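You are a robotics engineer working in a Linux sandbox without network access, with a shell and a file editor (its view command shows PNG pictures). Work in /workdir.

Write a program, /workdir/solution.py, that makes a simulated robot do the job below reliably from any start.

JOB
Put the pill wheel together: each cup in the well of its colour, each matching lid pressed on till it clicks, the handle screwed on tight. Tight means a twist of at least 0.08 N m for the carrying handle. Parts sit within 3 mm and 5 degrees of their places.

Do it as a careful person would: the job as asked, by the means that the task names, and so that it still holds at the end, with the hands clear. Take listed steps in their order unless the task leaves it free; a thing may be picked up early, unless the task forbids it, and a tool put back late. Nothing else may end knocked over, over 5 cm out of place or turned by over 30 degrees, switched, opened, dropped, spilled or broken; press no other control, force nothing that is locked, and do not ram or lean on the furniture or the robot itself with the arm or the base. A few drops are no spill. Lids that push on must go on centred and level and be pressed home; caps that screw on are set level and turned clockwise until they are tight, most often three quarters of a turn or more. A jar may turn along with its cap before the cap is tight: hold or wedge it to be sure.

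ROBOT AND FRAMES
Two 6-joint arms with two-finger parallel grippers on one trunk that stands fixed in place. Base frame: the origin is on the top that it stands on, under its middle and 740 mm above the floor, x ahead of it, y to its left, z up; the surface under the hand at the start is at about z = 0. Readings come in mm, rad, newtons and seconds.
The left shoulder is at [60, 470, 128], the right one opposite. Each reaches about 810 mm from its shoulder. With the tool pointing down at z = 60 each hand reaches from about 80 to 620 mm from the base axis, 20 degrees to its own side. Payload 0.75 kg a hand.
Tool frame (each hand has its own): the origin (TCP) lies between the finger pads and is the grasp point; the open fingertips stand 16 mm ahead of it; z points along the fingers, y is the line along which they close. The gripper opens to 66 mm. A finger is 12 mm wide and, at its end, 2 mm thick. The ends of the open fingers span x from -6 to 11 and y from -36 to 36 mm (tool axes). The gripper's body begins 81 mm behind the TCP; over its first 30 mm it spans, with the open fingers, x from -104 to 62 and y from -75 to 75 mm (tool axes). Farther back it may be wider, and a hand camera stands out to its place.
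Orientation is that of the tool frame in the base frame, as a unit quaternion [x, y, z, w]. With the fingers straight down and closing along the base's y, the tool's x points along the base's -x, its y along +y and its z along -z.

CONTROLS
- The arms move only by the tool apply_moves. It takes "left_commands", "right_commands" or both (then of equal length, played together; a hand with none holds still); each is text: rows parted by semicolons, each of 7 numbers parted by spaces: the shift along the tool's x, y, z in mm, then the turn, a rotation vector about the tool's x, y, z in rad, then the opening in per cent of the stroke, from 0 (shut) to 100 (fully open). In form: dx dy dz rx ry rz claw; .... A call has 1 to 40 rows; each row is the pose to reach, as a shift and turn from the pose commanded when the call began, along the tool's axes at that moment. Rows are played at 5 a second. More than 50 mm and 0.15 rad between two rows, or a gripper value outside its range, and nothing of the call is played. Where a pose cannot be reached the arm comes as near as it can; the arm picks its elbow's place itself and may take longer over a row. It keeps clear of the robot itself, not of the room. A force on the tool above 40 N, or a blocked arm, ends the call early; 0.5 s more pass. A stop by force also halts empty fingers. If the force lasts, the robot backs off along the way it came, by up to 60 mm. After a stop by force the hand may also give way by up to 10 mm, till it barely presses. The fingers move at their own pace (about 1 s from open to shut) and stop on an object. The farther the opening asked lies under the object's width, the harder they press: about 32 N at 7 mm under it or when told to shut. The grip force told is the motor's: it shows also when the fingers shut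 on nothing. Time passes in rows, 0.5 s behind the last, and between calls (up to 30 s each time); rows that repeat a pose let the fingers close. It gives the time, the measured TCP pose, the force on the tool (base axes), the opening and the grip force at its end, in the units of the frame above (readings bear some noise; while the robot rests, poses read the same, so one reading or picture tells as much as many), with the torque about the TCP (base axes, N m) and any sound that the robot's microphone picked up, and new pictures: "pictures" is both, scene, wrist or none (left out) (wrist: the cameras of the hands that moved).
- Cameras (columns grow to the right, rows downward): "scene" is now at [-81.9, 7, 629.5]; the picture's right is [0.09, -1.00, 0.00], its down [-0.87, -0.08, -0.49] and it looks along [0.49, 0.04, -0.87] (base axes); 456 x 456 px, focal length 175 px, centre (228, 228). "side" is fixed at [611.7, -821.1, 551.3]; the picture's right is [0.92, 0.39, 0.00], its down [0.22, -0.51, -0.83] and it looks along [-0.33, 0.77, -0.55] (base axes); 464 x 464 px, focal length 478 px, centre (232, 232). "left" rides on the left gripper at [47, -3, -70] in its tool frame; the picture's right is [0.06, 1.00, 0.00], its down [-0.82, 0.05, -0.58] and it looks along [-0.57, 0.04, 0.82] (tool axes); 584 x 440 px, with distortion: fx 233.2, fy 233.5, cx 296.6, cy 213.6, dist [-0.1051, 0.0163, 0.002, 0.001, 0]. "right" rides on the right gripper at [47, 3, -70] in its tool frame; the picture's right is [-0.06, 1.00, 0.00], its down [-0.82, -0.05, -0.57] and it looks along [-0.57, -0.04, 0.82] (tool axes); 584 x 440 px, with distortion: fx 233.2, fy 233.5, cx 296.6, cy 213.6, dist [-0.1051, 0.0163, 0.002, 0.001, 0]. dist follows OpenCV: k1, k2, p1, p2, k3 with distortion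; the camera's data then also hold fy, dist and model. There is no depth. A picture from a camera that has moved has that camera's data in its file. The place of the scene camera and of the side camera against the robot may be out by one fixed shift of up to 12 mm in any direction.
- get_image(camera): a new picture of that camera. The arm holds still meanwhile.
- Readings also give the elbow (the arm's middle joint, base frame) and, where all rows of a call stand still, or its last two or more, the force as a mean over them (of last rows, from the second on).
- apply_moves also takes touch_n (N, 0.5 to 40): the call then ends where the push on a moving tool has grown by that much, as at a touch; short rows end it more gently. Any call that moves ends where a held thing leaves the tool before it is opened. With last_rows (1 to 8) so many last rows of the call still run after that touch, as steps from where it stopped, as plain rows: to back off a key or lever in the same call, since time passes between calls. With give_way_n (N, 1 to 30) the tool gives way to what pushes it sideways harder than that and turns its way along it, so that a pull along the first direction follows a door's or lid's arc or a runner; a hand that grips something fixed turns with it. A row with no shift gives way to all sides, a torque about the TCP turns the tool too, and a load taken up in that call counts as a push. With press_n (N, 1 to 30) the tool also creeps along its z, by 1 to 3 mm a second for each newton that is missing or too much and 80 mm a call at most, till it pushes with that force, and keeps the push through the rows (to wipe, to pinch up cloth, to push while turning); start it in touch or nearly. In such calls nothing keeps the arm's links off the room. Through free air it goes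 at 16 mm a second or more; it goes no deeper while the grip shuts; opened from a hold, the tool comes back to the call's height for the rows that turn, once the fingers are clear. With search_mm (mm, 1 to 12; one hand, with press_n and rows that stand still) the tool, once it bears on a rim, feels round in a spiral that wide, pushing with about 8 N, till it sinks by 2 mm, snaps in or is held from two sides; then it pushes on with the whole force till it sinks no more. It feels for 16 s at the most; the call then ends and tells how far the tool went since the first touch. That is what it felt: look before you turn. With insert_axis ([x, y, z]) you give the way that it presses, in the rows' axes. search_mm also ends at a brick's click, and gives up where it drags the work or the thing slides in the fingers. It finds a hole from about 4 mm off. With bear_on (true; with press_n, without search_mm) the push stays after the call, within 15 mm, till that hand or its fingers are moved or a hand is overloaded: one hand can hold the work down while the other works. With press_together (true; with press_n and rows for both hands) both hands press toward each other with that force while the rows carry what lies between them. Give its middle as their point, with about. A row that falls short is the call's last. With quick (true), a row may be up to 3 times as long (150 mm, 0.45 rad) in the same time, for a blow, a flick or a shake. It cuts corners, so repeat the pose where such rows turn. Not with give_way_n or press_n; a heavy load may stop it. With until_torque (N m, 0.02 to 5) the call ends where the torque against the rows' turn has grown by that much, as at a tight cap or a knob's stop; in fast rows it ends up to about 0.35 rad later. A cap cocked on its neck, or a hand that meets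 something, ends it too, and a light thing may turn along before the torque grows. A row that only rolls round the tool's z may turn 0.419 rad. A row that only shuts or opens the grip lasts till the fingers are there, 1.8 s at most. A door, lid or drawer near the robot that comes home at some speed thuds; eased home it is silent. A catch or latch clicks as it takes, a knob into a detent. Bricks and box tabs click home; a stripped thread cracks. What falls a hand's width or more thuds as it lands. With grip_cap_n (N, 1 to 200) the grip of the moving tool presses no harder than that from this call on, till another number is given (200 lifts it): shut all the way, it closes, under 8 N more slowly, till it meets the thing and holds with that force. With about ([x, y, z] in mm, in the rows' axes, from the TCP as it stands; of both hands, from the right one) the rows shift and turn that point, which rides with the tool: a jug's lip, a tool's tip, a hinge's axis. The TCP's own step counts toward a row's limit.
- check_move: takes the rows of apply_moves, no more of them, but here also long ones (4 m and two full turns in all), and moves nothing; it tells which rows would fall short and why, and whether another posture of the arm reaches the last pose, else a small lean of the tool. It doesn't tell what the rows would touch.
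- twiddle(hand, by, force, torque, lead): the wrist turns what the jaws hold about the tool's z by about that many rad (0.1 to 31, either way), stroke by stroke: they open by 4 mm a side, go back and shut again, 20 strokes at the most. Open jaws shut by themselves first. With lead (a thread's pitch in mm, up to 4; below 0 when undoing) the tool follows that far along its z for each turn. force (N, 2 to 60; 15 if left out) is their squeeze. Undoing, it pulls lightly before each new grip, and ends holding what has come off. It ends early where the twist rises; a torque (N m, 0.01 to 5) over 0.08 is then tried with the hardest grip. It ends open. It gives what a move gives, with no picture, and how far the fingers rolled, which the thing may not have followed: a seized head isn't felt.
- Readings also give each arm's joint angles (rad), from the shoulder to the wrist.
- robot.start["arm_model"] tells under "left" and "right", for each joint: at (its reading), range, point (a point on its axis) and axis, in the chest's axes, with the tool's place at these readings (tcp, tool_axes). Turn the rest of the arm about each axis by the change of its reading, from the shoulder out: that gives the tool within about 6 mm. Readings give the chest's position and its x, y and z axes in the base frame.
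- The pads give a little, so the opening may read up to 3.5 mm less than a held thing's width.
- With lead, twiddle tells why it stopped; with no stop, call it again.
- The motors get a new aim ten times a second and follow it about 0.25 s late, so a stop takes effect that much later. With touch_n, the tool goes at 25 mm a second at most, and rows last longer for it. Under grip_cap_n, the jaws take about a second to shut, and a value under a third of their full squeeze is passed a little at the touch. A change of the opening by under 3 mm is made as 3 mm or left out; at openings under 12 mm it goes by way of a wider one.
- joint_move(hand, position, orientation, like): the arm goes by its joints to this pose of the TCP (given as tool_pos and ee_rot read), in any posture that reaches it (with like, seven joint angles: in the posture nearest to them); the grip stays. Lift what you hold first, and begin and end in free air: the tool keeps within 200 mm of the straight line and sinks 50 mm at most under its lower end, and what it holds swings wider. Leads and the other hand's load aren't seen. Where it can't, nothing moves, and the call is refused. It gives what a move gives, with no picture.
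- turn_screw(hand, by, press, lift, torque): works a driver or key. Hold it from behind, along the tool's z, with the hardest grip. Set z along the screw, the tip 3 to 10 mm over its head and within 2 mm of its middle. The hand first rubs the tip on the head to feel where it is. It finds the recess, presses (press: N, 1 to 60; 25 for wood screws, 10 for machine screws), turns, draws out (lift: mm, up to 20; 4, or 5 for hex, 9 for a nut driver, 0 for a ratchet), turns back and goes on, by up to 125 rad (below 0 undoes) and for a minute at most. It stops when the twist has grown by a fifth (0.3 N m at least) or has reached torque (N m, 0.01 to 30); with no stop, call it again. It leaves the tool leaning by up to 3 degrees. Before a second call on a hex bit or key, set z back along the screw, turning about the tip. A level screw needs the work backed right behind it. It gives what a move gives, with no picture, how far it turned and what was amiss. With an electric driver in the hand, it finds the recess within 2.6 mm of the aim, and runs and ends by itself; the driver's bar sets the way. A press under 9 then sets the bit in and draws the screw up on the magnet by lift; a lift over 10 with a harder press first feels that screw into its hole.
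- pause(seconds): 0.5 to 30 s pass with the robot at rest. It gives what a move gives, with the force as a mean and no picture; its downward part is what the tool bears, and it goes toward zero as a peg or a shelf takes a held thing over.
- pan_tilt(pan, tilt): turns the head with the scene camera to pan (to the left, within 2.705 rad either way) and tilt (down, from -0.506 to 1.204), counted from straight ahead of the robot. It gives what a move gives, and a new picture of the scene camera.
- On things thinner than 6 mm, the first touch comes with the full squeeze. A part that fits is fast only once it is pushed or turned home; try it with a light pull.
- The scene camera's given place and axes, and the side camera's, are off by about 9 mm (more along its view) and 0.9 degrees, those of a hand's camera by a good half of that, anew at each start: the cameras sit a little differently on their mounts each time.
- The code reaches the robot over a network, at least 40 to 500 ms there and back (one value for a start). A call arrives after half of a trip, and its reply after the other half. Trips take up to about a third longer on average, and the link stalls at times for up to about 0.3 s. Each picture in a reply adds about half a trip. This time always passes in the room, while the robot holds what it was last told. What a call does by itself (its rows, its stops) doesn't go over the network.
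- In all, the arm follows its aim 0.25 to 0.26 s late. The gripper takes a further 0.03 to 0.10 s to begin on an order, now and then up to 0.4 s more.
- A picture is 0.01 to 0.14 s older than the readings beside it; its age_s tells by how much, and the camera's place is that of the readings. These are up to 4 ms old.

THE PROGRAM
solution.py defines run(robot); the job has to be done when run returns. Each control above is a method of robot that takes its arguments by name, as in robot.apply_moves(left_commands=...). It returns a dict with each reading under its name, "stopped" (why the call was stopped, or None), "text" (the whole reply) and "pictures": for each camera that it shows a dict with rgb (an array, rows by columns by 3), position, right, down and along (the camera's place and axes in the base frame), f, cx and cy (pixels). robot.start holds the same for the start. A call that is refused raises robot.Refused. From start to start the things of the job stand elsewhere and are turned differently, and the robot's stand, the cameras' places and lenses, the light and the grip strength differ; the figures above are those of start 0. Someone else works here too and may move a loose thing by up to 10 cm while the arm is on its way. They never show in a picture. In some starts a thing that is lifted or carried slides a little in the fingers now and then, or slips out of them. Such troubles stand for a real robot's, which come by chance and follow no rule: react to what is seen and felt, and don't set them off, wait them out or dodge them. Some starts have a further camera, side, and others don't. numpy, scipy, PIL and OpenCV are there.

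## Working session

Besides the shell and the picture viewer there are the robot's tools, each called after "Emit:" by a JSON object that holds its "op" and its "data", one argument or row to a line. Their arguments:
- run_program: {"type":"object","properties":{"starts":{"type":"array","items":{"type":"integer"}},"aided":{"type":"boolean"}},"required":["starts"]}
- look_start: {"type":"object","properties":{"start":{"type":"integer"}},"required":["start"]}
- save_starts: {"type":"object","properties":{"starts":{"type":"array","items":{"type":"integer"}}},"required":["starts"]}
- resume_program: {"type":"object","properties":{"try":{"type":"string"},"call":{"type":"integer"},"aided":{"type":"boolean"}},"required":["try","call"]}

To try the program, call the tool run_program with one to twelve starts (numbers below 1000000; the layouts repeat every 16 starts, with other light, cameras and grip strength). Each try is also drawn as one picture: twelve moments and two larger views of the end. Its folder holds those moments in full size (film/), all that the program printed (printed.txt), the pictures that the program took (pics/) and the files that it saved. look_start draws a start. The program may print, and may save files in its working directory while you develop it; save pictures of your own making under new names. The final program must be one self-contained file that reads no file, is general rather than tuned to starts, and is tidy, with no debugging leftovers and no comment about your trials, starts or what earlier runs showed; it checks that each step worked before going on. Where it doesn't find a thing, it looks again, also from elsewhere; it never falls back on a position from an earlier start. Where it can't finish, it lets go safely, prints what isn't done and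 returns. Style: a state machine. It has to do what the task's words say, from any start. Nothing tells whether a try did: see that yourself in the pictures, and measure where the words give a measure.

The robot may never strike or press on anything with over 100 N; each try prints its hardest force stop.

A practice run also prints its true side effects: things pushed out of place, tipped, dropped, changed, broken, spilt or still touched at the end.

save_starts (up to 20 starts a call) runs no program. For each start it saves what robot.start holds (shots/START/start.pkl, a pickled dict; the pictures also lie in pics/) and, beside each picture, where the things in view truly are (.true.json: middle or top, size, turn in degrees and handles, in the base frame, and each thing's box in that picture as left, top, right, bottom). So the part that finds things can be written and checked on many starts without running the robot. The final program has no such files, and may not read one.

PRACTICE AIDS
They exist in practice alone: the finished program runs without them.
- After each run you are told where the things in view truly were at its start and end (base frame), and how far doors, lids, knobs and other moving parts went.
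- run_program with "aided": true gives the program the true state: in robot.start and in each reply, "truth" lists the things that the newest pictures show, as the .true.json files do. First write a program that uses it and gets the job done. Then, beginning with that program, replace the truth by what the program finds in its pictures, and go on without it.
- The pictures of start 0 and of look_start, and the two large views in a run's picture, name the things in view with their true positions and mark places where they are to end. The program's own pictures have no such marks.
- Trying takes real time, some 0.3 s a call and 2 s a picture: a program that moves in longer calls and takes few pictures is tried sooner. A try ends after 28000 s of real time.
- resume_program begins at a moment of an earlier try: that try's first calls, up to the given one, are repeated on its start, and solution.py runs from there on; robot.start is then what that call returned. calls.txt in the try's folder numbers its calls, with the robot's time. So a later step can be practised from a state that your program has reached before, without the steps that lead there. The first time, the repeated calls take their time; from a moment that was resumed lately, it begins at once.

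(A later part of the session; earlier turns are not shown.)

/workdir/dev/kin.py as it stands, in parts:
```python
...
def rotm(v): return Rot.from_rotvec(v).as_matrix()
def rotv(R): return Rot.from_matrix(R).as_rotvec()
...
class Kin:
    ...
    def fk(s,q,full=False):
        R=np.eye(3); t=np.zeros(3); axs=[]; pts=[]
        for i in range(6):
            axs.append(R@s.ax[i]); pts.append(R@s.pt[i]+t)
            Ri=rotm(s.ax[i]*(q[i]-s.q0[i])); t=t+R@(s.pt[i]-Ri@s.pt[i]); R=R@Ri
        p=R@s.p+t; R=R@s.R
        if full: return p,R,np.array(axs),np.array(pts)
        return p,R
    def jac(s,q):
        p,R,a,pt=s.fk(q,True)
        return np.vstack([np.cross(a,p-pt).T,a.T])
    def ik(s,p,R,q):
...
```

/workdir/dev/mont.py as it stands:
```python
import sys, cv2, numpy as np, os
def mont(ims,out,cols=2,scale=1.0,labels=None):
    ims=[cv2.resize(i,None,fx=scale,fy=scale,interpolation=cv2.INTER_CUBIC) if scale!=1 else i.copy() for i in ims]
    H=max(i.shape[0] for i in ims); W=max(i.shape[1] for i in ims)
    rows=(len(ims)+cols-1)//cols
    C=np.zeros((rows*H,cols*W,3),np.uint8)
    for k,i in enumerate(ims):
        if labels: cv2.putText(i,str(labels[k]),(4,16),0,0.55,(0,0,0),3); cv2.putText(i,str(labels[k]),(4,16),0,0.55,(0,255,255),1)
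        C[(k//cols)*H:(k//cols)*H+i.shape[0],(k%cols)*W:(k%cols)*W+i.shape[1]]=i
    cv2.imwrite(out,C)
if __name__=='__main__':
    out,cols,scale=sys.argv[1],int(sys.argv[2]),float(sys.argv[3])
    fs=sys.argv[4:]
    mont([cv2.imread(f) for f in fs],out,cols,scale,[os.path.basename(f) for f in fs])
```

View /workdir/dev/a.png

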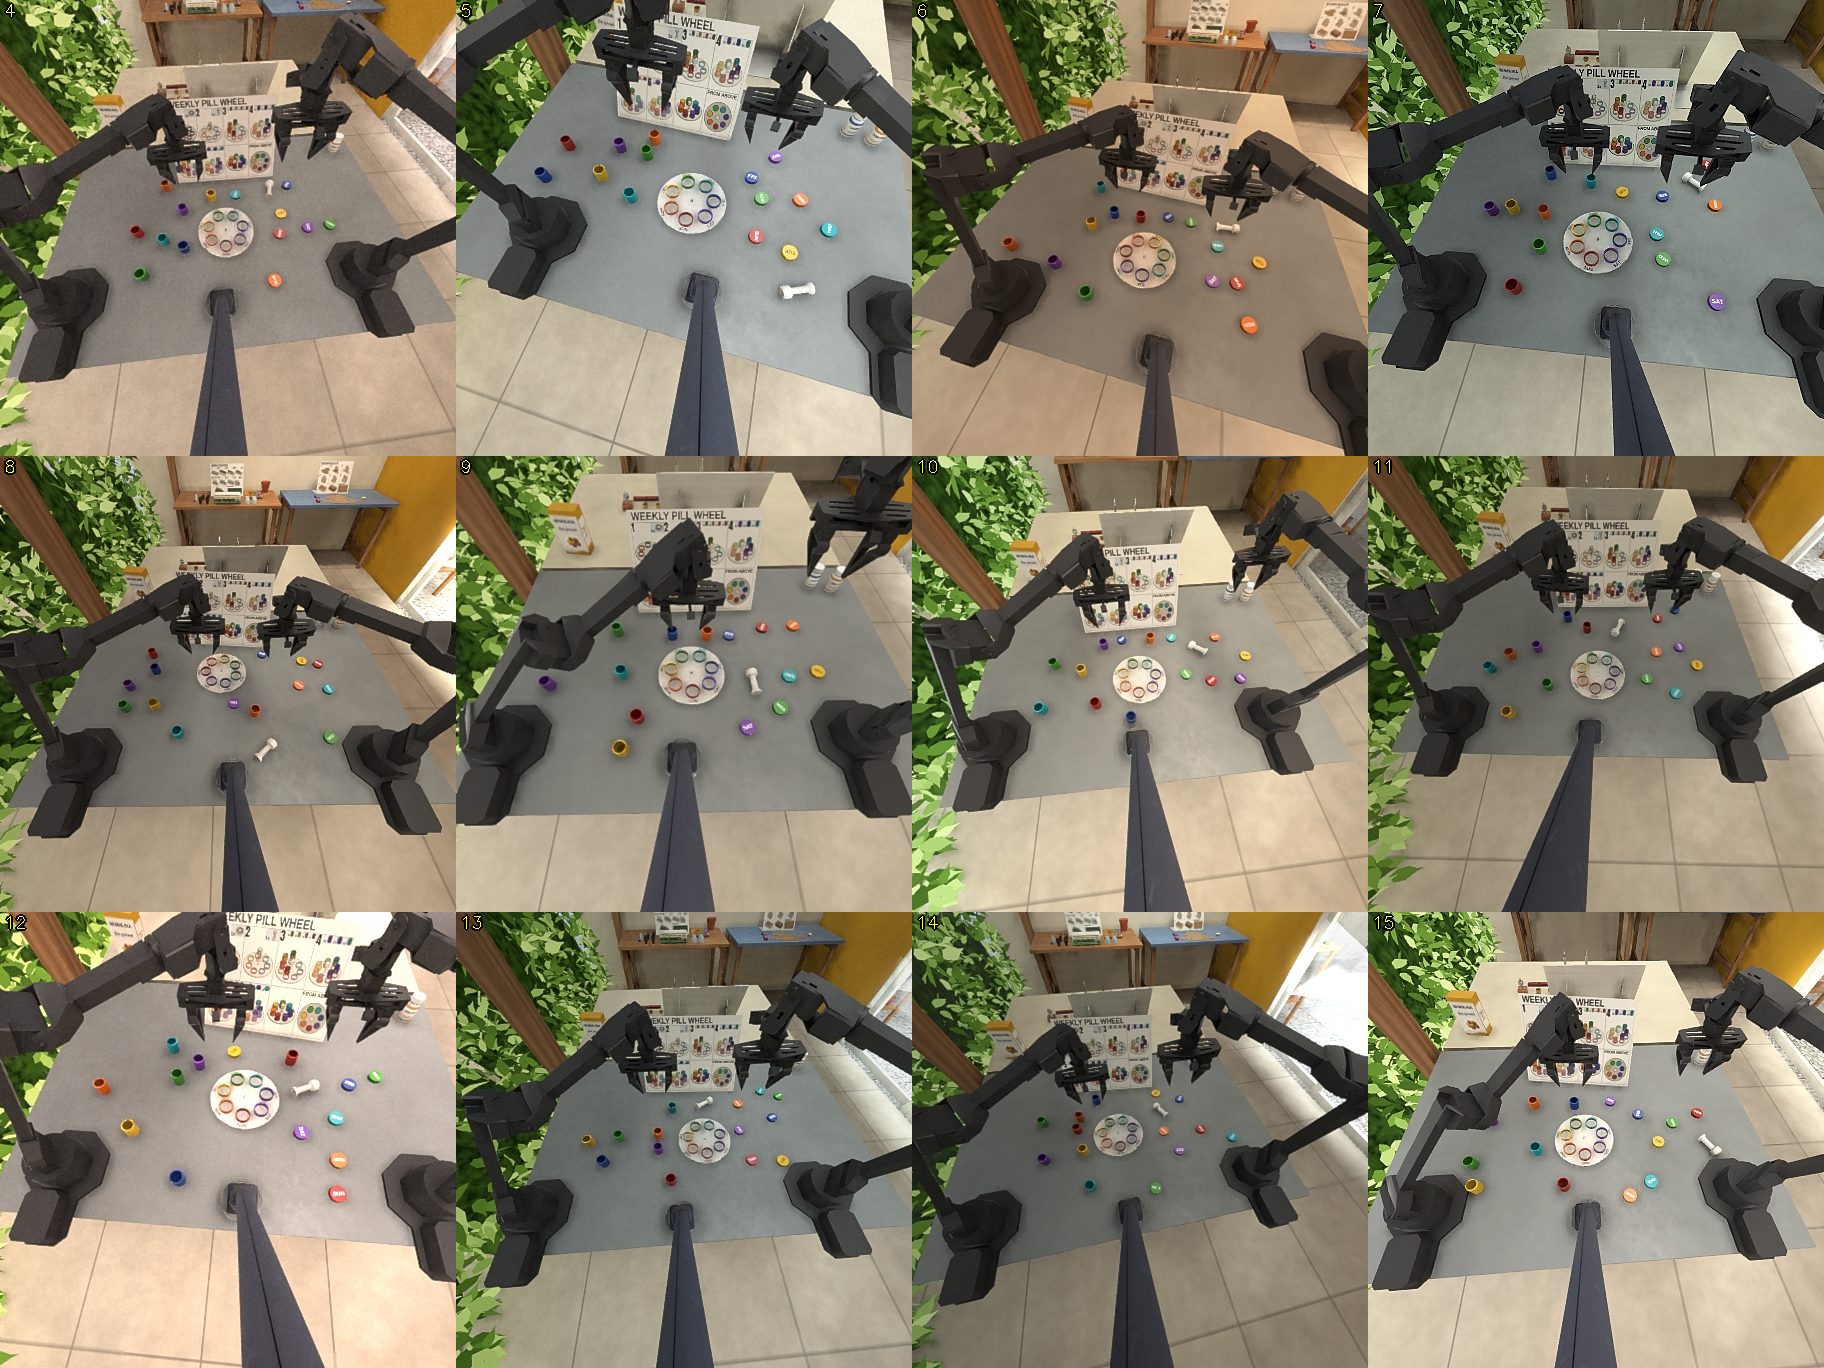

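```bash
cd /workdir && cat > dev/an2.py <<'EOF'
import sys; sys.path.insert(0,'dev')
from kin import *
import pickle
np.set_printoptions(precision=2,suppress=True,linewidth=200)
for f in sys.argv[1:]:
  L=pickle.load(open(f,'rb')); s=L[0][1]
  K={h:Kin(s,h) for h in ('left','right')}
  for hh in K:
    A=[];Y=[];A2=[];Y2=[]
    for tag,r in L[1:]:
        h,p,qq=r['cmd']; k=K[h]
        if h!=hh or tag=='jm': continue
        q=np.array(r[h+'_joint angles'])[J]
        qc=k.ik(p,Rot.from_quat(qq).as_matrix(),q)
        Jm=k.jac(q); Jm[:3]/=1000
        e=q-qc
        Ji=np.linalg.inv(Jm.T)[:3]; Jp=np.linalg.pinv(Jm[:3].T)
        A.append(np.c_[Ji*e,np.eye(3)]);A2.append(np.c_[Jp*e,np.eye(3)]);Y.append(r[h+'_contact_force'])
    Y=np.concatenate(Y)
    for a in (A,A2):
        a=np.vstack(a); c=np.linalg.lstsq(a,Y,rcond=None)[0]; print(hh,c,np.std(a@c-Y))
EOF
python3 dev/an2.py runs/003_start0/log.pkl runs/003_start3/log.pkl
cat > dev/vis0.py <<'EOF'
import numpy as np, cv2
from kin import rotm, rotv
from scipy.optimize import least_squares
def pose(R,p):
    T=np.eye(4); T[:3,:3]=R; T[:3,3]=p; return T
def inv(T): return pose(T[:3,:3].T,-T[:3,:3].T@T[:3,3])
def app(T,P): return P@T[:3,:3].T+T[:3,3]
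def rz(a): return rotm([0,0,a])
class Pic:
    def __init__(s,p):
        s.rgb=p['rgb'].astype(np.float32); s.h,s.w=s.rgb.shape[:2]
        s.f=np.array([p['f'],p.get('fy',p['f'])]); s.c=np.array([p['cx'],p['cy']]); s.d=np.array(p.get('dist',np.zeros(5)),float)
        U,_,V=np.linalg.svd(np.column_stack([p['right'],p['down'],p['along']])); s.T=pose(U@V,p['position'])
    def proj(s,P):
        z=np.maximum(P[...,2],1.0); x=P[...,0]/z; y=P[...,1]/z; r=np.minimum(x*x+y*y,6); k1,k2,p1,p2,k3=s.d
        g=1+r*(k1+r*(k2+r*k3))
        return np.stack([x*g+2*p1*x*y+p2*(r+2*x*x),y*g+p1*(r+2*y*y)+2*p2*x*y],-1)*s.f+s.c
    def ray(s,uv):
        uv=np.asarray(uv,float); t=(uv-s.c)/s.f; x=t.copy()
        for _ in range(12):
            x=x+t-(s.proj(np.concatenate([x,np.ones(x.shape[:-1]+(1,))],-1)*10)-s.c)/s.f
        return np.concatenate([x,np.ones(x.shape[:-1]+(1,))],-1)
def samp(img,uv):
    uv=uv.astype(np.float32); return cv2.remap(img,uv[...,0],uv[...,1],cv2.INTER_LINEAR,borderMode=cv2.BORDER_REPLICATE)
EOF
cat > dev/wheelcal.py <<'EOF'
import sys; sys.path.insert(0,'dev')
from vis0 import *
import pickle
from mont import mont
np.set_printoptions(precision=2,suppress=True,linewidth=200)
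L=pickle.load(open('runs/002_start0/log.pkl','rb'))
pics=[Pic(L[i][1]['pictures']['left']) for i in (1,2,3,4,5,6,7)]
Tw=pose(rz(np.radians(10)),[326,-21,0])
# hue survey + ring holes
for p in pics[:3]:
    hsv=cv2.cvtColor(p.rgb/255,cv2.COLOR_RGB2HSV)
    m=((hsv[...,1]>0.4)&(hsv[...,2]>0.2)).astype(np.uint8)
    n,lab,st,c=cv2.connectedComponentsWithStats(m)
    for i in range(1,n):
        if st[i,4]>300:
            r=p.T[:3,:3]@p.ray(c[i]); X=p.T[:3,3]+r*(12-p.T[2,3])/r[2]
            print(st[i],np.median(hsv[lab==i],axis=0),app(inv(Tw),X))
    print()
EOF
python3 dev/wheelcal.py
```

```text
left [   18.73    36.51    40.73 92465.14    30.       7.54    -0.31     0.94     1.23] 0.8826776018787961
left [    19.73     47.32    361.13  -9573.61    151.22 -26630.34      1.58     -3.2       1.93] 1.3718876619616793
right [  11.23   36.23   53.98 -383.07   18.44    5.     -0.49   -1.08    1.01] 0.7081066426624869
right [   27.83    37.15   275.9    720.18   105.56 57406.85     0.09     2.08     1.26] 0.9989563789305178
left [    11.11     35.13     49.17 -63320.06     18.54     35.79      0.05      0.34      1.33] 1.135060337471883
left [     13.38      38.99     304.41    1001.49      99.89 -378104.06       1.16      -2.24       1.84] 1.410992685841324
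right [ -12.24   35.47   64.51 -287.69   10.49   26.85   -0.24   -0.22    1.3 ] 0.7557181186567831
right [    60.76     33.26    219.25   -847.52     76.39 159599.95     -0.28      2.37      1.1 ] 0.9163772245576254
[301   0  57  65 917] [186.8    0.64   0.58] [-56.03  34.3   12.  ]
[348  61  53  53 696] [226.22   0.61   0.45] [-10.71  71.55  12.  ]
[207  85  48  47 583] [46.15  0.5   0.69] [ -5.77 -60.02  12.  ]
[ 488   92   66   49 2296] [22.29  0.82  0.39] [ 22.17 219.3   12.  ]
[337 128  45  42 471] [266.56   0.5    0.46] [45.87 58.74 12.  ]
[236 139  43  43 646] [20.84  0.57  0.65] [ 46.69 -44.48  12.  ]
[ 516  147   60   44 1704] [45.41  0.81  0.39] [ 82.79 275.43  12.  ]
[290 156  40  40 501] [1.71 0.56 0.47] [70.46  6.94 12.  ]
[322 307  23  38 477] [19.27  0.62  0.37] [371.41  26.68  12.  ]
[297 308  20  38 393] [226.55   0.51   0.29] [370.74 -23.94  12.  ]
[329 409  14  31 302] [20.    0.64  0.38] [1200.9    24.36   12.  ]

[186   0  81  90 885] [115.2    0.51   0.44] [-52.55 -26.76  12.  ]
[ 296    0   90   76 1555] [186.47   0.69   0.51] [-46.35  32.58  12.  ]
[ 368   69   76   78 1654] [226.09   0.63   0.38] [-9.25 71.56 12.  ]
[ 154  106   76   71 1829] [46.11  0.54  0.6 ] [ -5.   -61.07  12.  ]
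[ 545  110   39   59 1653] [22.78  0.82  0.35] [ 17.75 194.25  12.  ]
[350 162  61  57 723] [267.17   0.49   0.34] [37.62 53.46 12.  ]
[ 216  181   52   56 1139] [19.76  0.63  0.45] [ 49.3 -39.3  12. ]
[568 182  16  32 333] [46.09  0.79  0.33] [ 72.04 235.3   12.  ]
[ 284  200   56   52 1113] [1.76 0.56 0.36] [69.1   7.06 12.  ]
[328 366  28  47 709] [18.69  0.64  0.33] [427.58  34.43  12.  ]
[299 369  24  48 573] [227.31   0.53   0.27] [430.68 -22.96  12.  ]

[ 153    0  106  103 1198] [114.64   0.53   0.45] [-47.49 -31.78  12.  ]
[ 298    0  122   84 2319] [186.25   0.71   0.52] [-42.58  31.84  12.  ]
[ 387   75   99   97 2927] [226.15   0.6    0.37] [-8.83 70.84 12.  ]
[ 123  120   95   79 2617] [45.17  0.56  0.44] [ -9.78 -60.82  12.  ]
[ 204  208   61   63 1689] [19.32  0.63  0.39] [ 49.41 -39.11  12.  ]
[ 284  229   66   57 1709] [1.67 0.54 0.33] [68.37  6.51 12.  ]
[333 395  29  45 770] [18.62  0.63  0.33] [474.8   37.77  12.  ]
[301 397  25  43 583] [227.78   0.51   0.26] [471.87 -24.82  12.  ]
```

```bash
cd /workdir && cat > dev/wheelcal.py <<'EOF'
import sys; sys.path.insert(0,'dev')
from vis0 import *
import pickle, colorsys
from mont import mont
np.set_printoptions(precision=2,suppress=True,linewidth=200)
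HUE=[2,21,46,116,186,226,268]
L=pickle.load(open('runs/002_start0/log.pkl','rb'))
pics=[Pic(L[i][1]['pictures']['left']) for i in (1,2,3,4,5,6,7,8,9)]
Tw=pose(rz(np.radians(10)),[326,-21,0])
names=['Rw','ro','ri','ztop','zplate','zin','Rp','zp']
G=np.array([65,21.5,18.6,16,6,15,105,5.])
def pts(G,kind,k,phi):
    Rw,ro,ri,zt,zb,zi,Rp,zp=G
    u=np.stack([np.cos(phi),np.sin(phi),0*phi],-1); a=-k*2*np.pi/7
    c=np.stack([Rw*np.cos(a),Rw*np.sin(a),0*a],-1)*(kind<4)[:,None]
    r=np.array([ro,ro,ri,ri,Rp])[kind]; z=np.array([zt,zb,zi,zb,zp])[kind]
    return c+u*r[:,None]+z[:,None]*[0,0,1],u
def measure(p,T,G,rng):
    kind,k,phi=[np.ravel(x) for x in np.meshgrid(np.arange(5),np.arange(7),np.linspace(0,2*np.pi,48,endpoint=False))]
    phi=np.where(kind==4,phi+k*2*np.pi/48/7,phi)
    P,u=pts(G,kind,k,phi); cam=inv(T)[:3,3]; v=cam-P; face=(u*v).sum(1)/np.linalg.norm(v,axis=1)
    ok=np.where(kind==0,face<-0.03,np.where(kind==1,face>0.03,np.where(kind==2,face>0.05,np.where(kind==3,face<-0.05,face<0))))
    uv=p.proj(app(T,P)); t=p.proj(app(T,P+np.cross([0,0,1],u)*0.1))-uv; n=np.c_[t[:,1],-t[:,0]]; n/=np.linalg.norm(n,axis=1)[:,None]
    o=p.proj(app(T,P+u*0.1))-uv; n*=(np.sign((n*o).sum(1))*np.where((kind==2)|(kind==3),-1,1))[:,None]
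    ok&=(uv>4).all(1)&(uv<[p.w-5,p.h-5]).all(1)&(app(T,P)[:,2]>20)
    kind,k,phi,uv,n=[x[ok] for x in (kind,k,phi,uv,n)]
    s=np.arange(-rng-3,rng+3.01,0.5); pr=samp(p.rgb,uv[:,None]+n[:,None]*s[None,:,None])
    col=np.array([colorsys.hsv_to_rgb(h/360,1,1) for h in HUE]); col-=col.mean(1)[:,None]; col/=np.linalg.norm(col,axis=1)[:,None]
    d=np.where((kind==4)[:,None],np.ones(3)/3,col[k])
    f=(pr*d[:,None]).sum(2); lum=pr.mean(2); ch=np.linalg.norm(pr-lum[...,None],axis=2)
    g=f[:,2:-10]-f[:,10:-2]   # +-2px
    gi=f[:,5:-7]-f[:,7:-5]
    fin=f[:,2:-10];fout=f[:,10:-2]
    good=np.where((kind==4)[:,None],(g>20)&(lum[:,10:-2]>50)&(ch[:,2:-10]<20)&(ch[:,10:-2]<25),(fin>15)&(fin>0.9*ch[:,2:-10])&(fout<0.35*fin)&(ch[:,10:-2]<0.4*fin+4)&(lum[:,10:-2]>55))
    sc=np.where(good,gi,0); j=sc.argmax(1); I=np.arange(len(j)); ok=sc[I,j]>0
    w=f[I[:,None],j[:,None]+np.arange(2,11)]; dd=np.maximum(w[:,:-1]-w[:,1:],0)**2
    off=s[j+6]+(dd*(np.arange(8)-3.5)*0.5).sum(1)/(dd.sum(1)+1e-9)
    return [x[ok] for x in (kind,k,phi,uv+n*off[:,None],n)]
def res(p,T,G,M):
    kind,k,phi,uv,n=M; return ((p.proj(app(T,pts(G,kind,k,phi)[0]))-uv)*n).sum(1)
def upd(T,x): return T@pose(rotm(x[3:]/100),x[:3])
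if __name__=='__main__':
  Ts=[inv(p.T)@Tw for p in pics]
  for i,p in enumerate(pics):
    for rng in (25,25,15,15,8,8,4,4):
        M=measure(p,Ts[i],G,rng); x=least_squares(lambda x:np.r_[res(p,upd(Ts[i],x),G,M),x*0.5],np.zeros(6),loss='soft_l1' if rng>8 else 'cauchy',f_scale=rng/6).x; Ts[i]=upd(Ts[i],x)
  free=[0,1,2,3,5,7]
  for it in range(5):
    Ms=[measure(p,T,G,3) for p,T in zip(pics,Ts)]
    def f(x):
        g=G.copy(); g[free]+=x[:len(free)]; y=x[len(free):].reshape(-1,6)
        return np.concatenate([res(p,upd(T,yy),g,M) for p,T,M,yy in zip(pics,Ts,Ms,y)])
    r=least_squares(f,np.zeros(len(free)+6*len(pics)),loss='cauchy',f_scale=0.4); x=r.x
    G[free]+=x[:len(free)]; Ts=[upd(T,y) for T,y in zip(Ts,x[len(free):].reshape(-1,6))]
    print(dict(zip(names,G.round(2).tolist())),np.median(abs(r.fun)))
  ims=[]
  for p,T,M in zip(pics,Ts,Ms):
    Tc=Tw@inv(T); print(len(M[0]),Tc[:3,3]-p.T[:3,3],np.degrees(rotv(Tc[:3,:3]@p.T[:3,:3].T)))
    im=cv2.resize(p.rgb[:,:,::-1].astype(np.uint8),None,fx=2,fy=2)
    for uv,e in zip(M[3],res(p,T,G,M)): cv2.circle(im,tuple(((uv+0.5)*2-0.5).round().astype(int)),1,(0,255,0) if abs(e)<0.5 else (0,0,255),-1)
    ims.append(im[:640,100:1000])
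  mont([ims[i] for i in (0,2,4,8)],'dev/a.png',2)
EOF
python3 dev/wheelcal.py
```

```text
{'Rw': 66.39, 'ro': 21.87, 'ri': 18.81, 'ztop': 18.08, 'zplate': 6.0, 'zin': 16.92, 'Rp': 105.0, 'zp': 4.55} 0.17089753944264122
{'Rw': 66.5, 'ro': 21.97, 'ri': 18.86, 'ztop': 18.09, 'zplate': 6.0, 'zin': 16.87, 'Rp': 105.0, 'zp': 4.62} 0.1656666601777479
{'Rw': 66.5, 'ro': 21.97, 'ri': 18.86, 'ztop': 18.09, 'zplate': 6.0, 'zin': 16.87, 'Rp': 105.0, 'zp': 4.62} 0.16603422004111046
{'Rw': 66.5, 'ro': 21.97, 'ri': 18.86, 'ztop': 18.09, 'zplate': 6.0, 'zin': 16.87, 'Rp': 105.0, 'zp': 4.62} 0.16515319179775176
{'Rw': 66.5, 'ro': 21.97, 'ri': 18.87, 'ztop': 18.1, 'zplate': 6.0, 'zin': 16.88, 'Rp': 105.0, 'zp': 4.63} 0.16477037713769654
851 [-13.95  -4.39   2.92] [-0.19 -2.27 -1.22]
706 [-12.61  -3.98   2.91] [-0.21 -2.16 -1.86]
587 [-12.31  -3.44   2.57] [-0.21 -2.03 -2.1 ]
710 [-7.49  4.92  3.85] [-0.12 -1.86 -1.85]
753 [2.88 4.79 5.96] [ 0.24 -1.73 -1.85]
762 [-11.54  -8.93   2.77] [-0.08 -2.33 -1.88]
825 [-10.47  -6.93   4.33] [-0.41 -2.22 -0.98]
393 [-13.51  -3.38   2.73] [-0.   -1.53 -2.93]
231 [-13.58  -3.17   2.22] [-0.11 -1.39 -3.15]
```

View /workdir/dev/a.png

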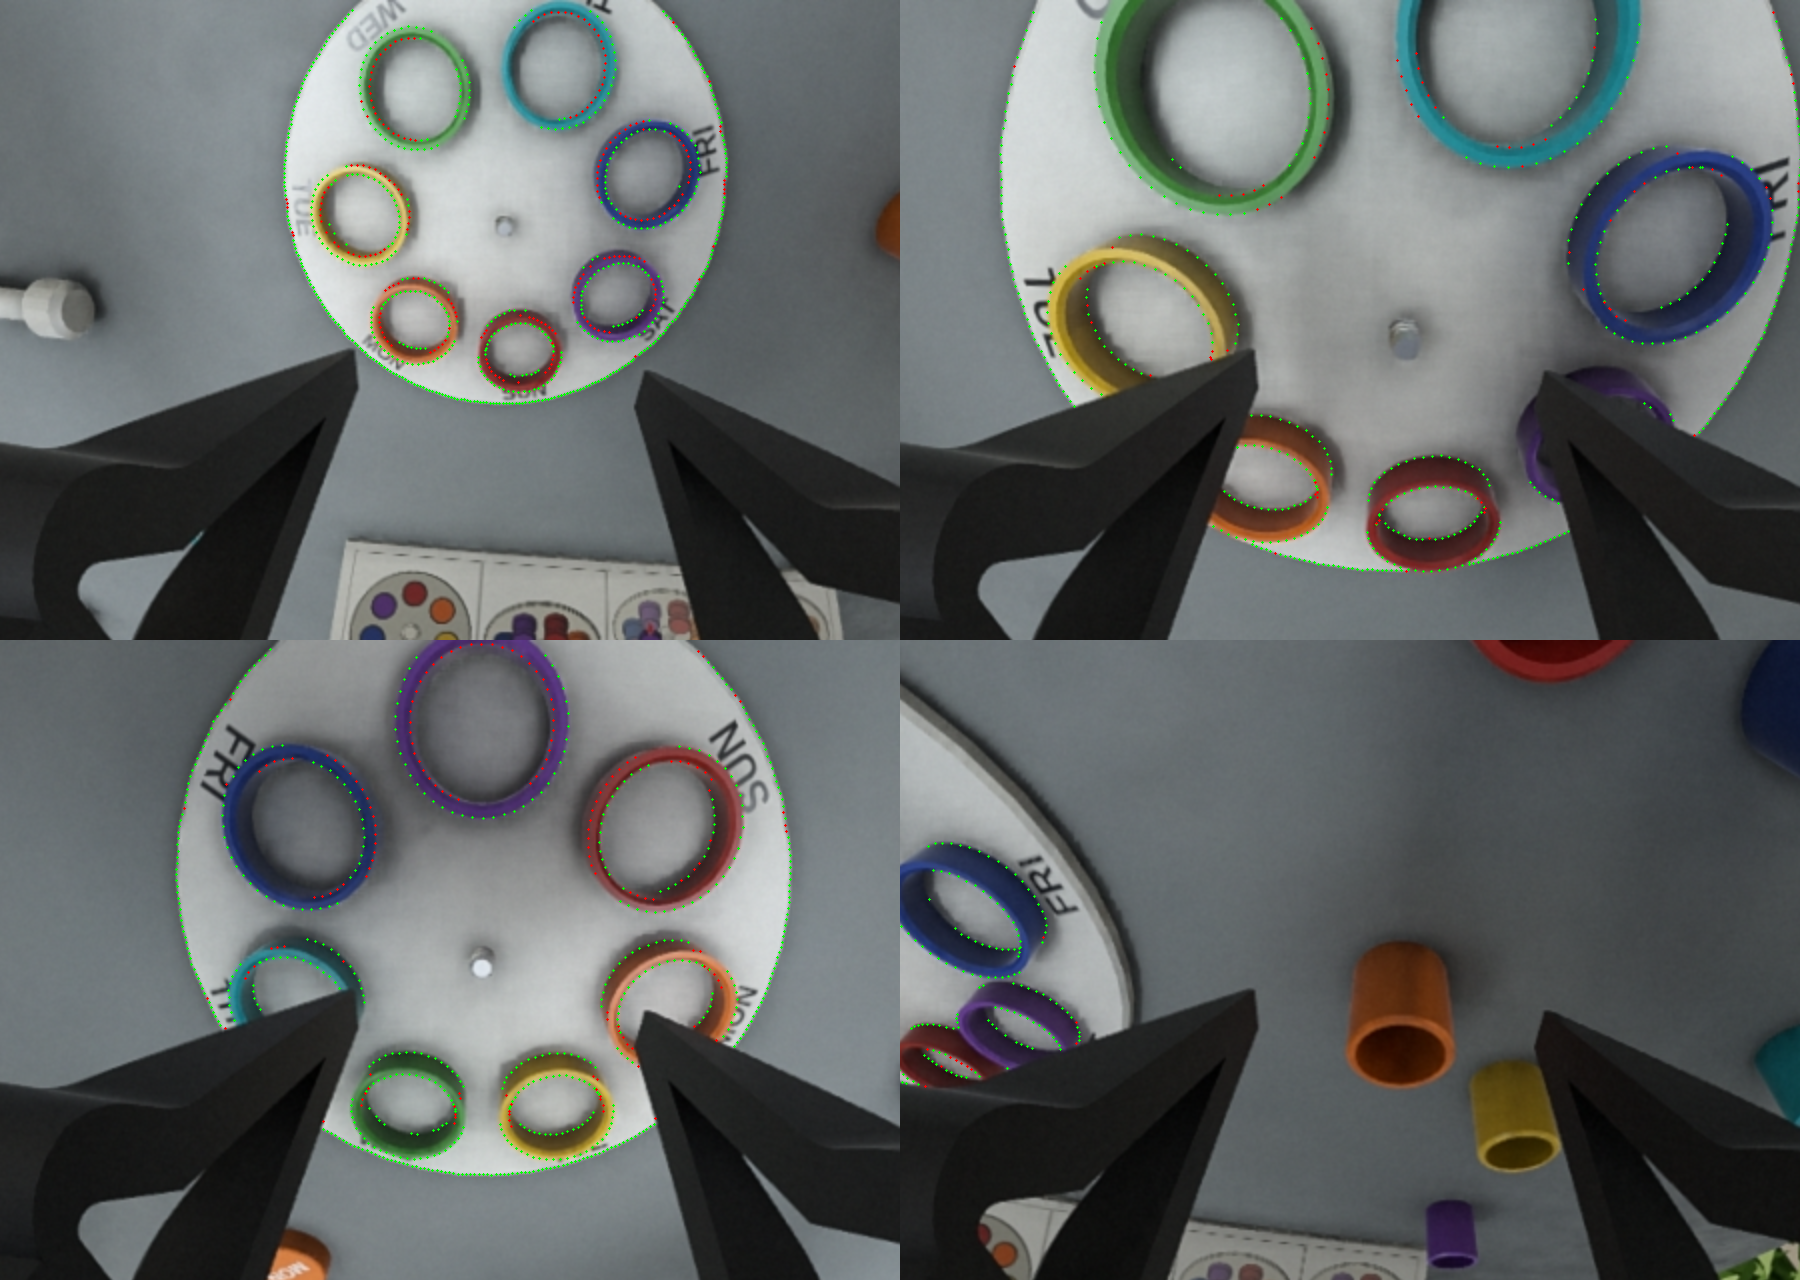

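```bash
cd /workdir && cat > dev/an3.py <<'EOF'
import sys; sys.path.insert(0,'dev')
from wheelcal import *
from kin import *
G=np.array([66.5,21.97,18.87,18.1,6,16.9,105,4.6])
def fitw(p,T,rngs=(25,25,15,15,8,8,4,4,3,3)):
    for rng in rngs:
        M=measure(p,T,G,rng); r=least_squares(lambda x:np.r_[res(p,upd(T,x),G,M),x*0.3],np.zeros(6),loss='soft_l1' if rng>8 else 'cauchy',f_scale=rng/6); T=upd(T,r.x)
    return T,len(M[0]),np.median(abs(r.fun))
if __name__=='__main__':
  L=pickle.load(open('runs/003_start0/log.pkl','rb')); s=L[0][1]; k=Kin(s,'left')
  np.set_printoptions(precision=1)
  for tag,r in L[1:]:
    if 'left' not in r['pictures']: continue
    p=Pic(r['pictures']['left']); T,n,e=fitw(p,inv(p.T)@Tw)
    h,pc,qq=r['cmd']
    if tag=='first':
        base=pc; u=np.r_[pc[:2]-k.pt[0,:2],0]; u/=np.linalg.norm(u); B=np.array([u,[-u[1],u[0],0],[0,0,1]])
    Tt=pose(Rot.from_quat(r['left_ee_rot']).as_matrix(),r['left_tool_pos'])
    if tag=='first': X=inv(Tt)@p.T; print(X.round(3).tolist())
    Tc=Tw@inv(T); Ttrue=Tc@inv(X)
    print(tag,(B@(pc-base)).round(0)+0,B@(Tt[:3,3]-base),'true-read',B@(Ttrue[:3,3]-Tt[:3,3]),(B@np.degrees(rotv(Tc[:3,:3]@p.T[:3,:3].T))).round(2).tolist(),n,round(e,2))
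EOF
python3 dev/an3.py
```

```text
[[0.061, -0.816, -0.574, 46.125], [0.998, 0.049, 0.035, -2.262], [-0.0, -0.576, 0.818, -70.19], [0.0, 0.0, 0.0, 1.0]]
first [0. 0. 0.] [-0.7  0.8 -1.8] true-read [-7.1 -3.4  4.6] [1.58, -0.98, -2.07] 789 0.16
rad [4. 0. 0.] [ 1.6  0.5 -7.2] true-read [-7.3 -3.2  4.5] [1.57, -1.0, -2.07] 774 0.16
rad [8. 0. 0.] [ 5.6  0.7 -7.2] true-read [-7.1 -3.4  4.5] [1.6, -0.99, -2.05] 762 0.18
rad [12.  0.  0.] [ 9.   0.6 -6.5] true-read [-6.9 -3.4  4.4] [1.55, -0.99, -2.0] 774 0.15
rad [8. 0. 0.] [  6.3   0.5 -12.4] true-read [-6.9 -3.2  4.4] [1.56, -0.98, -2.03] 761 0.16
rad [4. 0. 0.] [  1.1   0.6 -23.7] true-read [-6.8 -3.2  4.5] [1.52, -0.93, -2.09] 680 0.17
rad [0. 0. 0.] [ -3.9   0.6 -27.7] true-read [-6.5 -3.2  4.5] [1.49, -0.89, -2.15] 680 0.19
rad [-4.  0.  0.] [ -7.9   0.8 -26.7] true-read [-6.5 -3.4  4.5] [1.54, -0.87, -2.15] 672 0.19
rad [-8.  0.  0.] [-11.3   0.7 -27.4] true-read [-6.6 -3.3  4.5] [1.52, -0.88, -2.19] 669 0.18
rad [-12.   0.   0.] [-14.6   0.6 -26.4] true-read [-6.8 -3.2  4.7] [1.48, -0.88, -2.21] 663 0.18
rad [-8.  0.  0.] [-12.3   0.4 -23.3] true-read [-6.9 -3.1  4.2] [1.51, -0.87, -2.2] 692 0.18
rad [-4.  0.  0.] [ -7.    0.7 -13.5] true-read [-7.  -3.5  4.2] [1.57, -0.94, -2.13] 754 0.17
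rad [0. 0. 0.] [-3.   0.3 -6.1] true-read [-7.1 -3.1  4.4] [1.56, -1.0, -2.11] 756 0.14
tan [0. 4. 0.] [-2.4  2.5 -6.1] true-read [-7.  -3.1  4.5] [1.59, -1.0, -2.09] 738 0.17
tan [0. 8. 0.] [-2.1  6.2 -6. ] true-read [-7.2 -3.3  4.4] [1.58, -0.96, -2.09] 767 0.17
tan [ 0. 12.  0.] [-2.4 10.  -5.9] true-read [-7.  -3.3  4.3] [1.59, -0.96, -2.07] 769 0.18
tan [0. 8. 0.] [-2.3  8.7 -5.9] true-read [-7.1 -3.1  4.3] [1.6, -0.95, -2.05] 767 0.16
tan [0. 4. 0.] [-2.2  5.3 -6.1] true-read [-7.2 -3.   4.3] [1.57, -0.96, -2.06] 765 0.16
tan [0. 0. 0.] [-2.2  1.  -6.5] true-read [-7.2 -3.3  4.4] [1.58, -1.01, -2.09] 770 0.16
tan [ 0. -4.  0.] [-2.5 -3.2 -6.5] true-read [-6.9 -3.2  4.3] [1.59, -1.0, -2.07] 742 0.16
tan [ 0. -8.  0.] [-2.3 -7.  -6.4] true-read [-7.1 -3.2  4.2] [1.57, -1.02, -2.07] 762 0.16
tan [  0. -12.   0.] [ -2.5 -10.8  -6.5] true-read [-7.  -3.3  4.2] [1.58, -1.02, -2.08] 743 0.16
tan [ 0. -8.  0.] [-2.4 -9.2 -6.5] true-read [-7.1 -3.5  4.2] [1.59, -1.07, -2.09] 743 0.15
tan [ 0. -4.  0.] [-2.5 -6.  -6.4] true-read [-7.  -3.3  4.1] [1.61, -1.01, -2.09] 749 0.17
tan [0. 0. 0.] [-2.3 -1.5 -6.6] true-read [-7.1 -3.2  4.4] [1.59, -1.0, -2.07] 774 0.17
z [0. 0. 4.] [-2.6 -1.2 -4.8] true-read [-7.2 -3.3  4.2] [1.58, -1.03, -2.08] 773 0.15
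z [0. 0. 8.] [-2.9 -1.  -2.7] true-read [-7.1 -3.1  4.2] [1.61, -1.0, -2.05] 789 0.17
z [ 0.  0. 12.] [-2.3 -1.   2.5] true-read [-7.  -3.1  4.3] [1.6, -1.01, -2.01] 812 0.16
z [0. 0. 8.] [-1.5 -0.9  2.5] true-read [-7.2 -3.3  4.5] [1.61, -1.01, -2.0] 802 0.15
z [0. 0. 4.] [-0.8 -0.8 -0.1] true-read [-7.2 -3.4  4.5] [1.61, -1.01, -2.05] 791 0.16
z [0. 0. 0.] [-1.9 -0.8 -5.3] true-read [-7.  -3.4  4.5] [1.64, -1.0, -2.08] 784 0.17
z [ 0.  0. -4.] [-1.3 -1.  -6.9] true-read [-7.2 -3.2  4.4] [1.59, -0.99, -2.1] 754 0.16
z [ 0.  0. -8.] [ -1.1  -0.9 -10.8] true-read [-7.  -3.2  4.8] [1.57, -1.02, -2.11] 771 0.16
z [  0.   0. -12.] [ -1.5  -0.9 -14.6] true-read [-7.2 -3.3  4.3] [1.58, -0.98, -2.13] 732 0.17
z [ 0.  0. -8.] [ -2.3  -0.8 -14.5] true-read [-7.2 -3.3  4.2] [1.58, -0.96, -2.15] 703 0.16
z [ 0.  0. -4.] [ -2.7  -1.  -12.6] true-read [-7.1 -3.1  4.5] [1.54, -0.99, -2.12] 746 0.16
z [0. 0. 0.] [-2.1 -0.9 -7.7] true-read [-7.1 -3.2  4.2] [1.58, -1.0, -2.08] 766 0.16
```

```bash
cd /workdir && { cat dev/kin.py; cat <<'EOF'
import pickle
LOG=[]
def run(robot):
    s=robot.start; LOG.append(('start',s))
    W=np.array([t for t in s['truth'] if t['name']=='pill wheel'][0]['centre'])
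    rng=np.random.default_rng(1)
    K={h:Kin(s,h) for h in ('left','right')}
    def jm(h,q,tag='jm'):
        p,R=K[h].fk(q); qq=Rot.from_matrix(R).as_quat()
        try: r=robot.joint_move(hand=h,position=p.tolist(),orientation=qq.tolist(),like=[q[0],q[1],0,q[2],q[3],q[4],q[5]])
        except robot.Refused as e: print('refused',str(e)[:100]); return None
        r['cmd']=(h,p,qq); LOG.append((tag,r)); return r
    park=np.array([0.1,-0.3,1.8,0,1.5,0])
    jm('right',park)
    for h in ('left','right'):
        qs=[]
        while len(qs)<22:
            q=rng.uniform([0.3,-0.4,0.5,-0.9,0.3,-2.2],[1.4,1.0,2.3,0.9,1.9,2.2])
            if len(qs)%2: q[3]=0
            p,R=K[h].fk(q)
            if not(110<p[2]<230 and 170<p[0]<440 and R[2,2]<-0.75): continue
            c=p+R@[47,0,-70]; d=R.T@(W-c); dist=np.linalg.norm(d); d/=dist
            if dist>380 or d@[-0.12,0,0.99]<0.93: continue
            qs.append(q)
        qs.sort(key=lambda q:q[5])
        for q in qs:
            r=jm(h,q)
            if r: 
                r['pictures']=(g:=robot.get_image(camera=h))['pictures']; r['truth']=g['truth']
        jm(h,park)
    pickle.dump(LOG,open('log.pkl','wb'))
EOF
} > solution.py
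```

```text
(no output)
```

Emit:
{"op": "run_program", "data": {
  "starts": [2,15],
  "aided": true
}}

```text
start 2: the program ran to its end; ended at 90 s after 91 calls; force stops 0; side effects: none; picture: runs/004_start2/film.png
truly, at the start (base frame, mm): pill wheel middle [249.0, 101.0, 11.0], turned -94.0 degrees; pill cup middle [519.0, 203.0, 20.0], turned 167.0 degrees; pill cup middle [464.0, 263.0, 20.0], turned 79.0 degrees; pill cup middle [272.0, 404.0, 20.0], turned -155.0 degrees; pill cup middle [363.0, 306.0, 20.0], turned -38.0 degrees; pill cup middle [469.0, 129.0, 20.0], turned -120.0 degrees; pill cup middle [248.0, 480.0, 20.0], turned -80.0 degrees; pill cup middle [50.0, 128.0, 20.0], turned 19.0 degrees; pill cup lid middle [106.0, -254.0, 7.0], turned -127.0 degrees; pill cup lid middle [505.0, -225.0, 7.0], turned -34.0 degrees; pill cup lid middle [340.0, -149.0, 7.0], turned 59.0 degrees; pill cup lid middle [371.0, -229.0, 7.0], turned -68.0 degrees; pill cup lid middle [281.0, -233.0, 7.0], turned 5.0 degrees; pill cup lid middle [524.0, 14.0, 7.0], turned -8.0 degrees; pill cup lid middle [477.0, -79.0, 7.0], turned 35.0 degrees; carrying handle middle [226.0, -147.0, 16.0], turned 123.0 degrees
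truly, at the end (base frame, mm): pill wheel middle [249.0, 101.0, 11.0], turned -94.0 degrees; pill cup middle [519.0, 203.0, 20.0], turned 167.0 degrees; pill cup middle [464.0, 263.0, 20.0], turned 79.0 degrees; pill cup middle [272.0, 404.0, 20.0], turned -155.0 degrees; pill cup middle [363.0, 306.0, 20.0], turned -38.0 degrees; pill cup middle [469.0, 129.0, 20.0], turned -120.0 degrees; pill cup middle [248.0, 480.0, 20.0], turned -80.0 degrees; pill cup middle [50.0, 128.0, 20.0], turned 19.0 degrees; pill cup lid middle [106.0, -254.0, 7.0], turned -127.0 degrees; pill cup lid middle [505.0, -225.0, 7.0], turned -34.0 degrees; pill cup lid middle [340.0, -149.0, 7.0], turned 59.0 degrees; pill cup lid middle [371.0, -229.0, 7.0], turned -68.0 degrees; pill cup lid middle [281.0, -233.0, 7.0], turned 5.0 degrees; pill cup lid middle [524.0, 14.0, 7.0], turned -8.0 degrees; pill cup lid middle [477.0, -79.0, 7.0], turned 35.0 degrees; carrying handle middle [226.0, -147.0, 16.0], turned 123.0 degrees

start 15: the program ran to its end; ended at 100 s after 91 calls; force stops 0; side effects: none; picture: runs/004_start15/film.png
truly, at the start (base frame, mm): pill wheel middle [270.0, 0.0, 11.0], turned -90.0 degrees; pill cup middle [102.0, 70.0, 20.0], turned -21.0 degrees; pill cup middle [430.0, 188.0, 20.0], turned -71.0 degrees; pill cup middle [113.0, 343.0, 20.0], turned -119.0 degrees; pill cup middle [193.0, 372.0, 20.0], turned -132.0 degrees; pill cup middle [231.0, 164.0, 20.0], turned -92.0 degrees; pill cup middle [421.0, 32.0, 20.0], turned -58.0 degrees; pill cup middle [363.0, 337.0, 20.0], turned -167.0 degrees; pill cup lid middle [358.0, -444.0, 7.0], turned 54.0 degrees; pill cup lid middle [59.0, -134.0, 7.0], turned 56.0 degrees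; pill cup lid middle [241.0, -263.0, 7.0], turned -117.0 degrees; pill cup lid middle [318.0, -335.0, 7.0], turned 5.0 degrees; pill cup lid middle [98.0, -208.0, 7.0], turned -66.0 degrees; pill cup lid middle [366.0, -211.0, 7.0], turned -20.0 degrees; pill cup lid middle [435.0, -111.0, 7.0], turned 54.0 degrees; carrying handle middle [213.0, -440.0, 16.0], turned 29.0 degrees
truly, at the end (base frame, mm): pill wheel middle [270.0, 0.0, 11.0], turned -90.0 degrees; pill cup middle [102.0, 70.0, 20.0], turned -21.0 degrees; pill cup middle [430.0, 188.0, 20.0], turned -71.0 degrees; pill cup middle [113.0, 343.0, 20.0], turned -119.0 degrees; pill cup middle [193.0, 372.0, 20.0], turned -132.0 degrees; pill cup middle [231.0, 164.0, 20.0], turned -92.0 degrees; pill cup middle [421.0, 32.0, 20.0], turned -58.0 degrees; pill cup middle [363.0, 337.0, 20.0], turned -167.0 degrees; pill cup lid middle [358.0, -444.0, 7.0], turned 54.0 degrees; pill cup lid middle [59.0, -134.0, 7.0], turned 56.0 degrees; pill cup lid middle [241.0, -263.0, 7.0], turned -117.0 degrees; pill cup lid middle [318.0, -335.0, 7.0], turned 5.0 degrees; pill cup lid middle [98.0, -208.0, 7.0], turned -66.0 degrees; pill cup lid middle [366.0, -211.0, 7.0], turned -20.0 degrees; pill cup lid middle [435.0, -111.0, 7.0], turned 54.0 degrees; carrying handle middle [213.0, -440.0, 16.0], turned 29.0 degrees
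```

```bash
ls /workdir/runs
```

```text
002_start0
003_start0
003_start3
004_start15
004_start2
```

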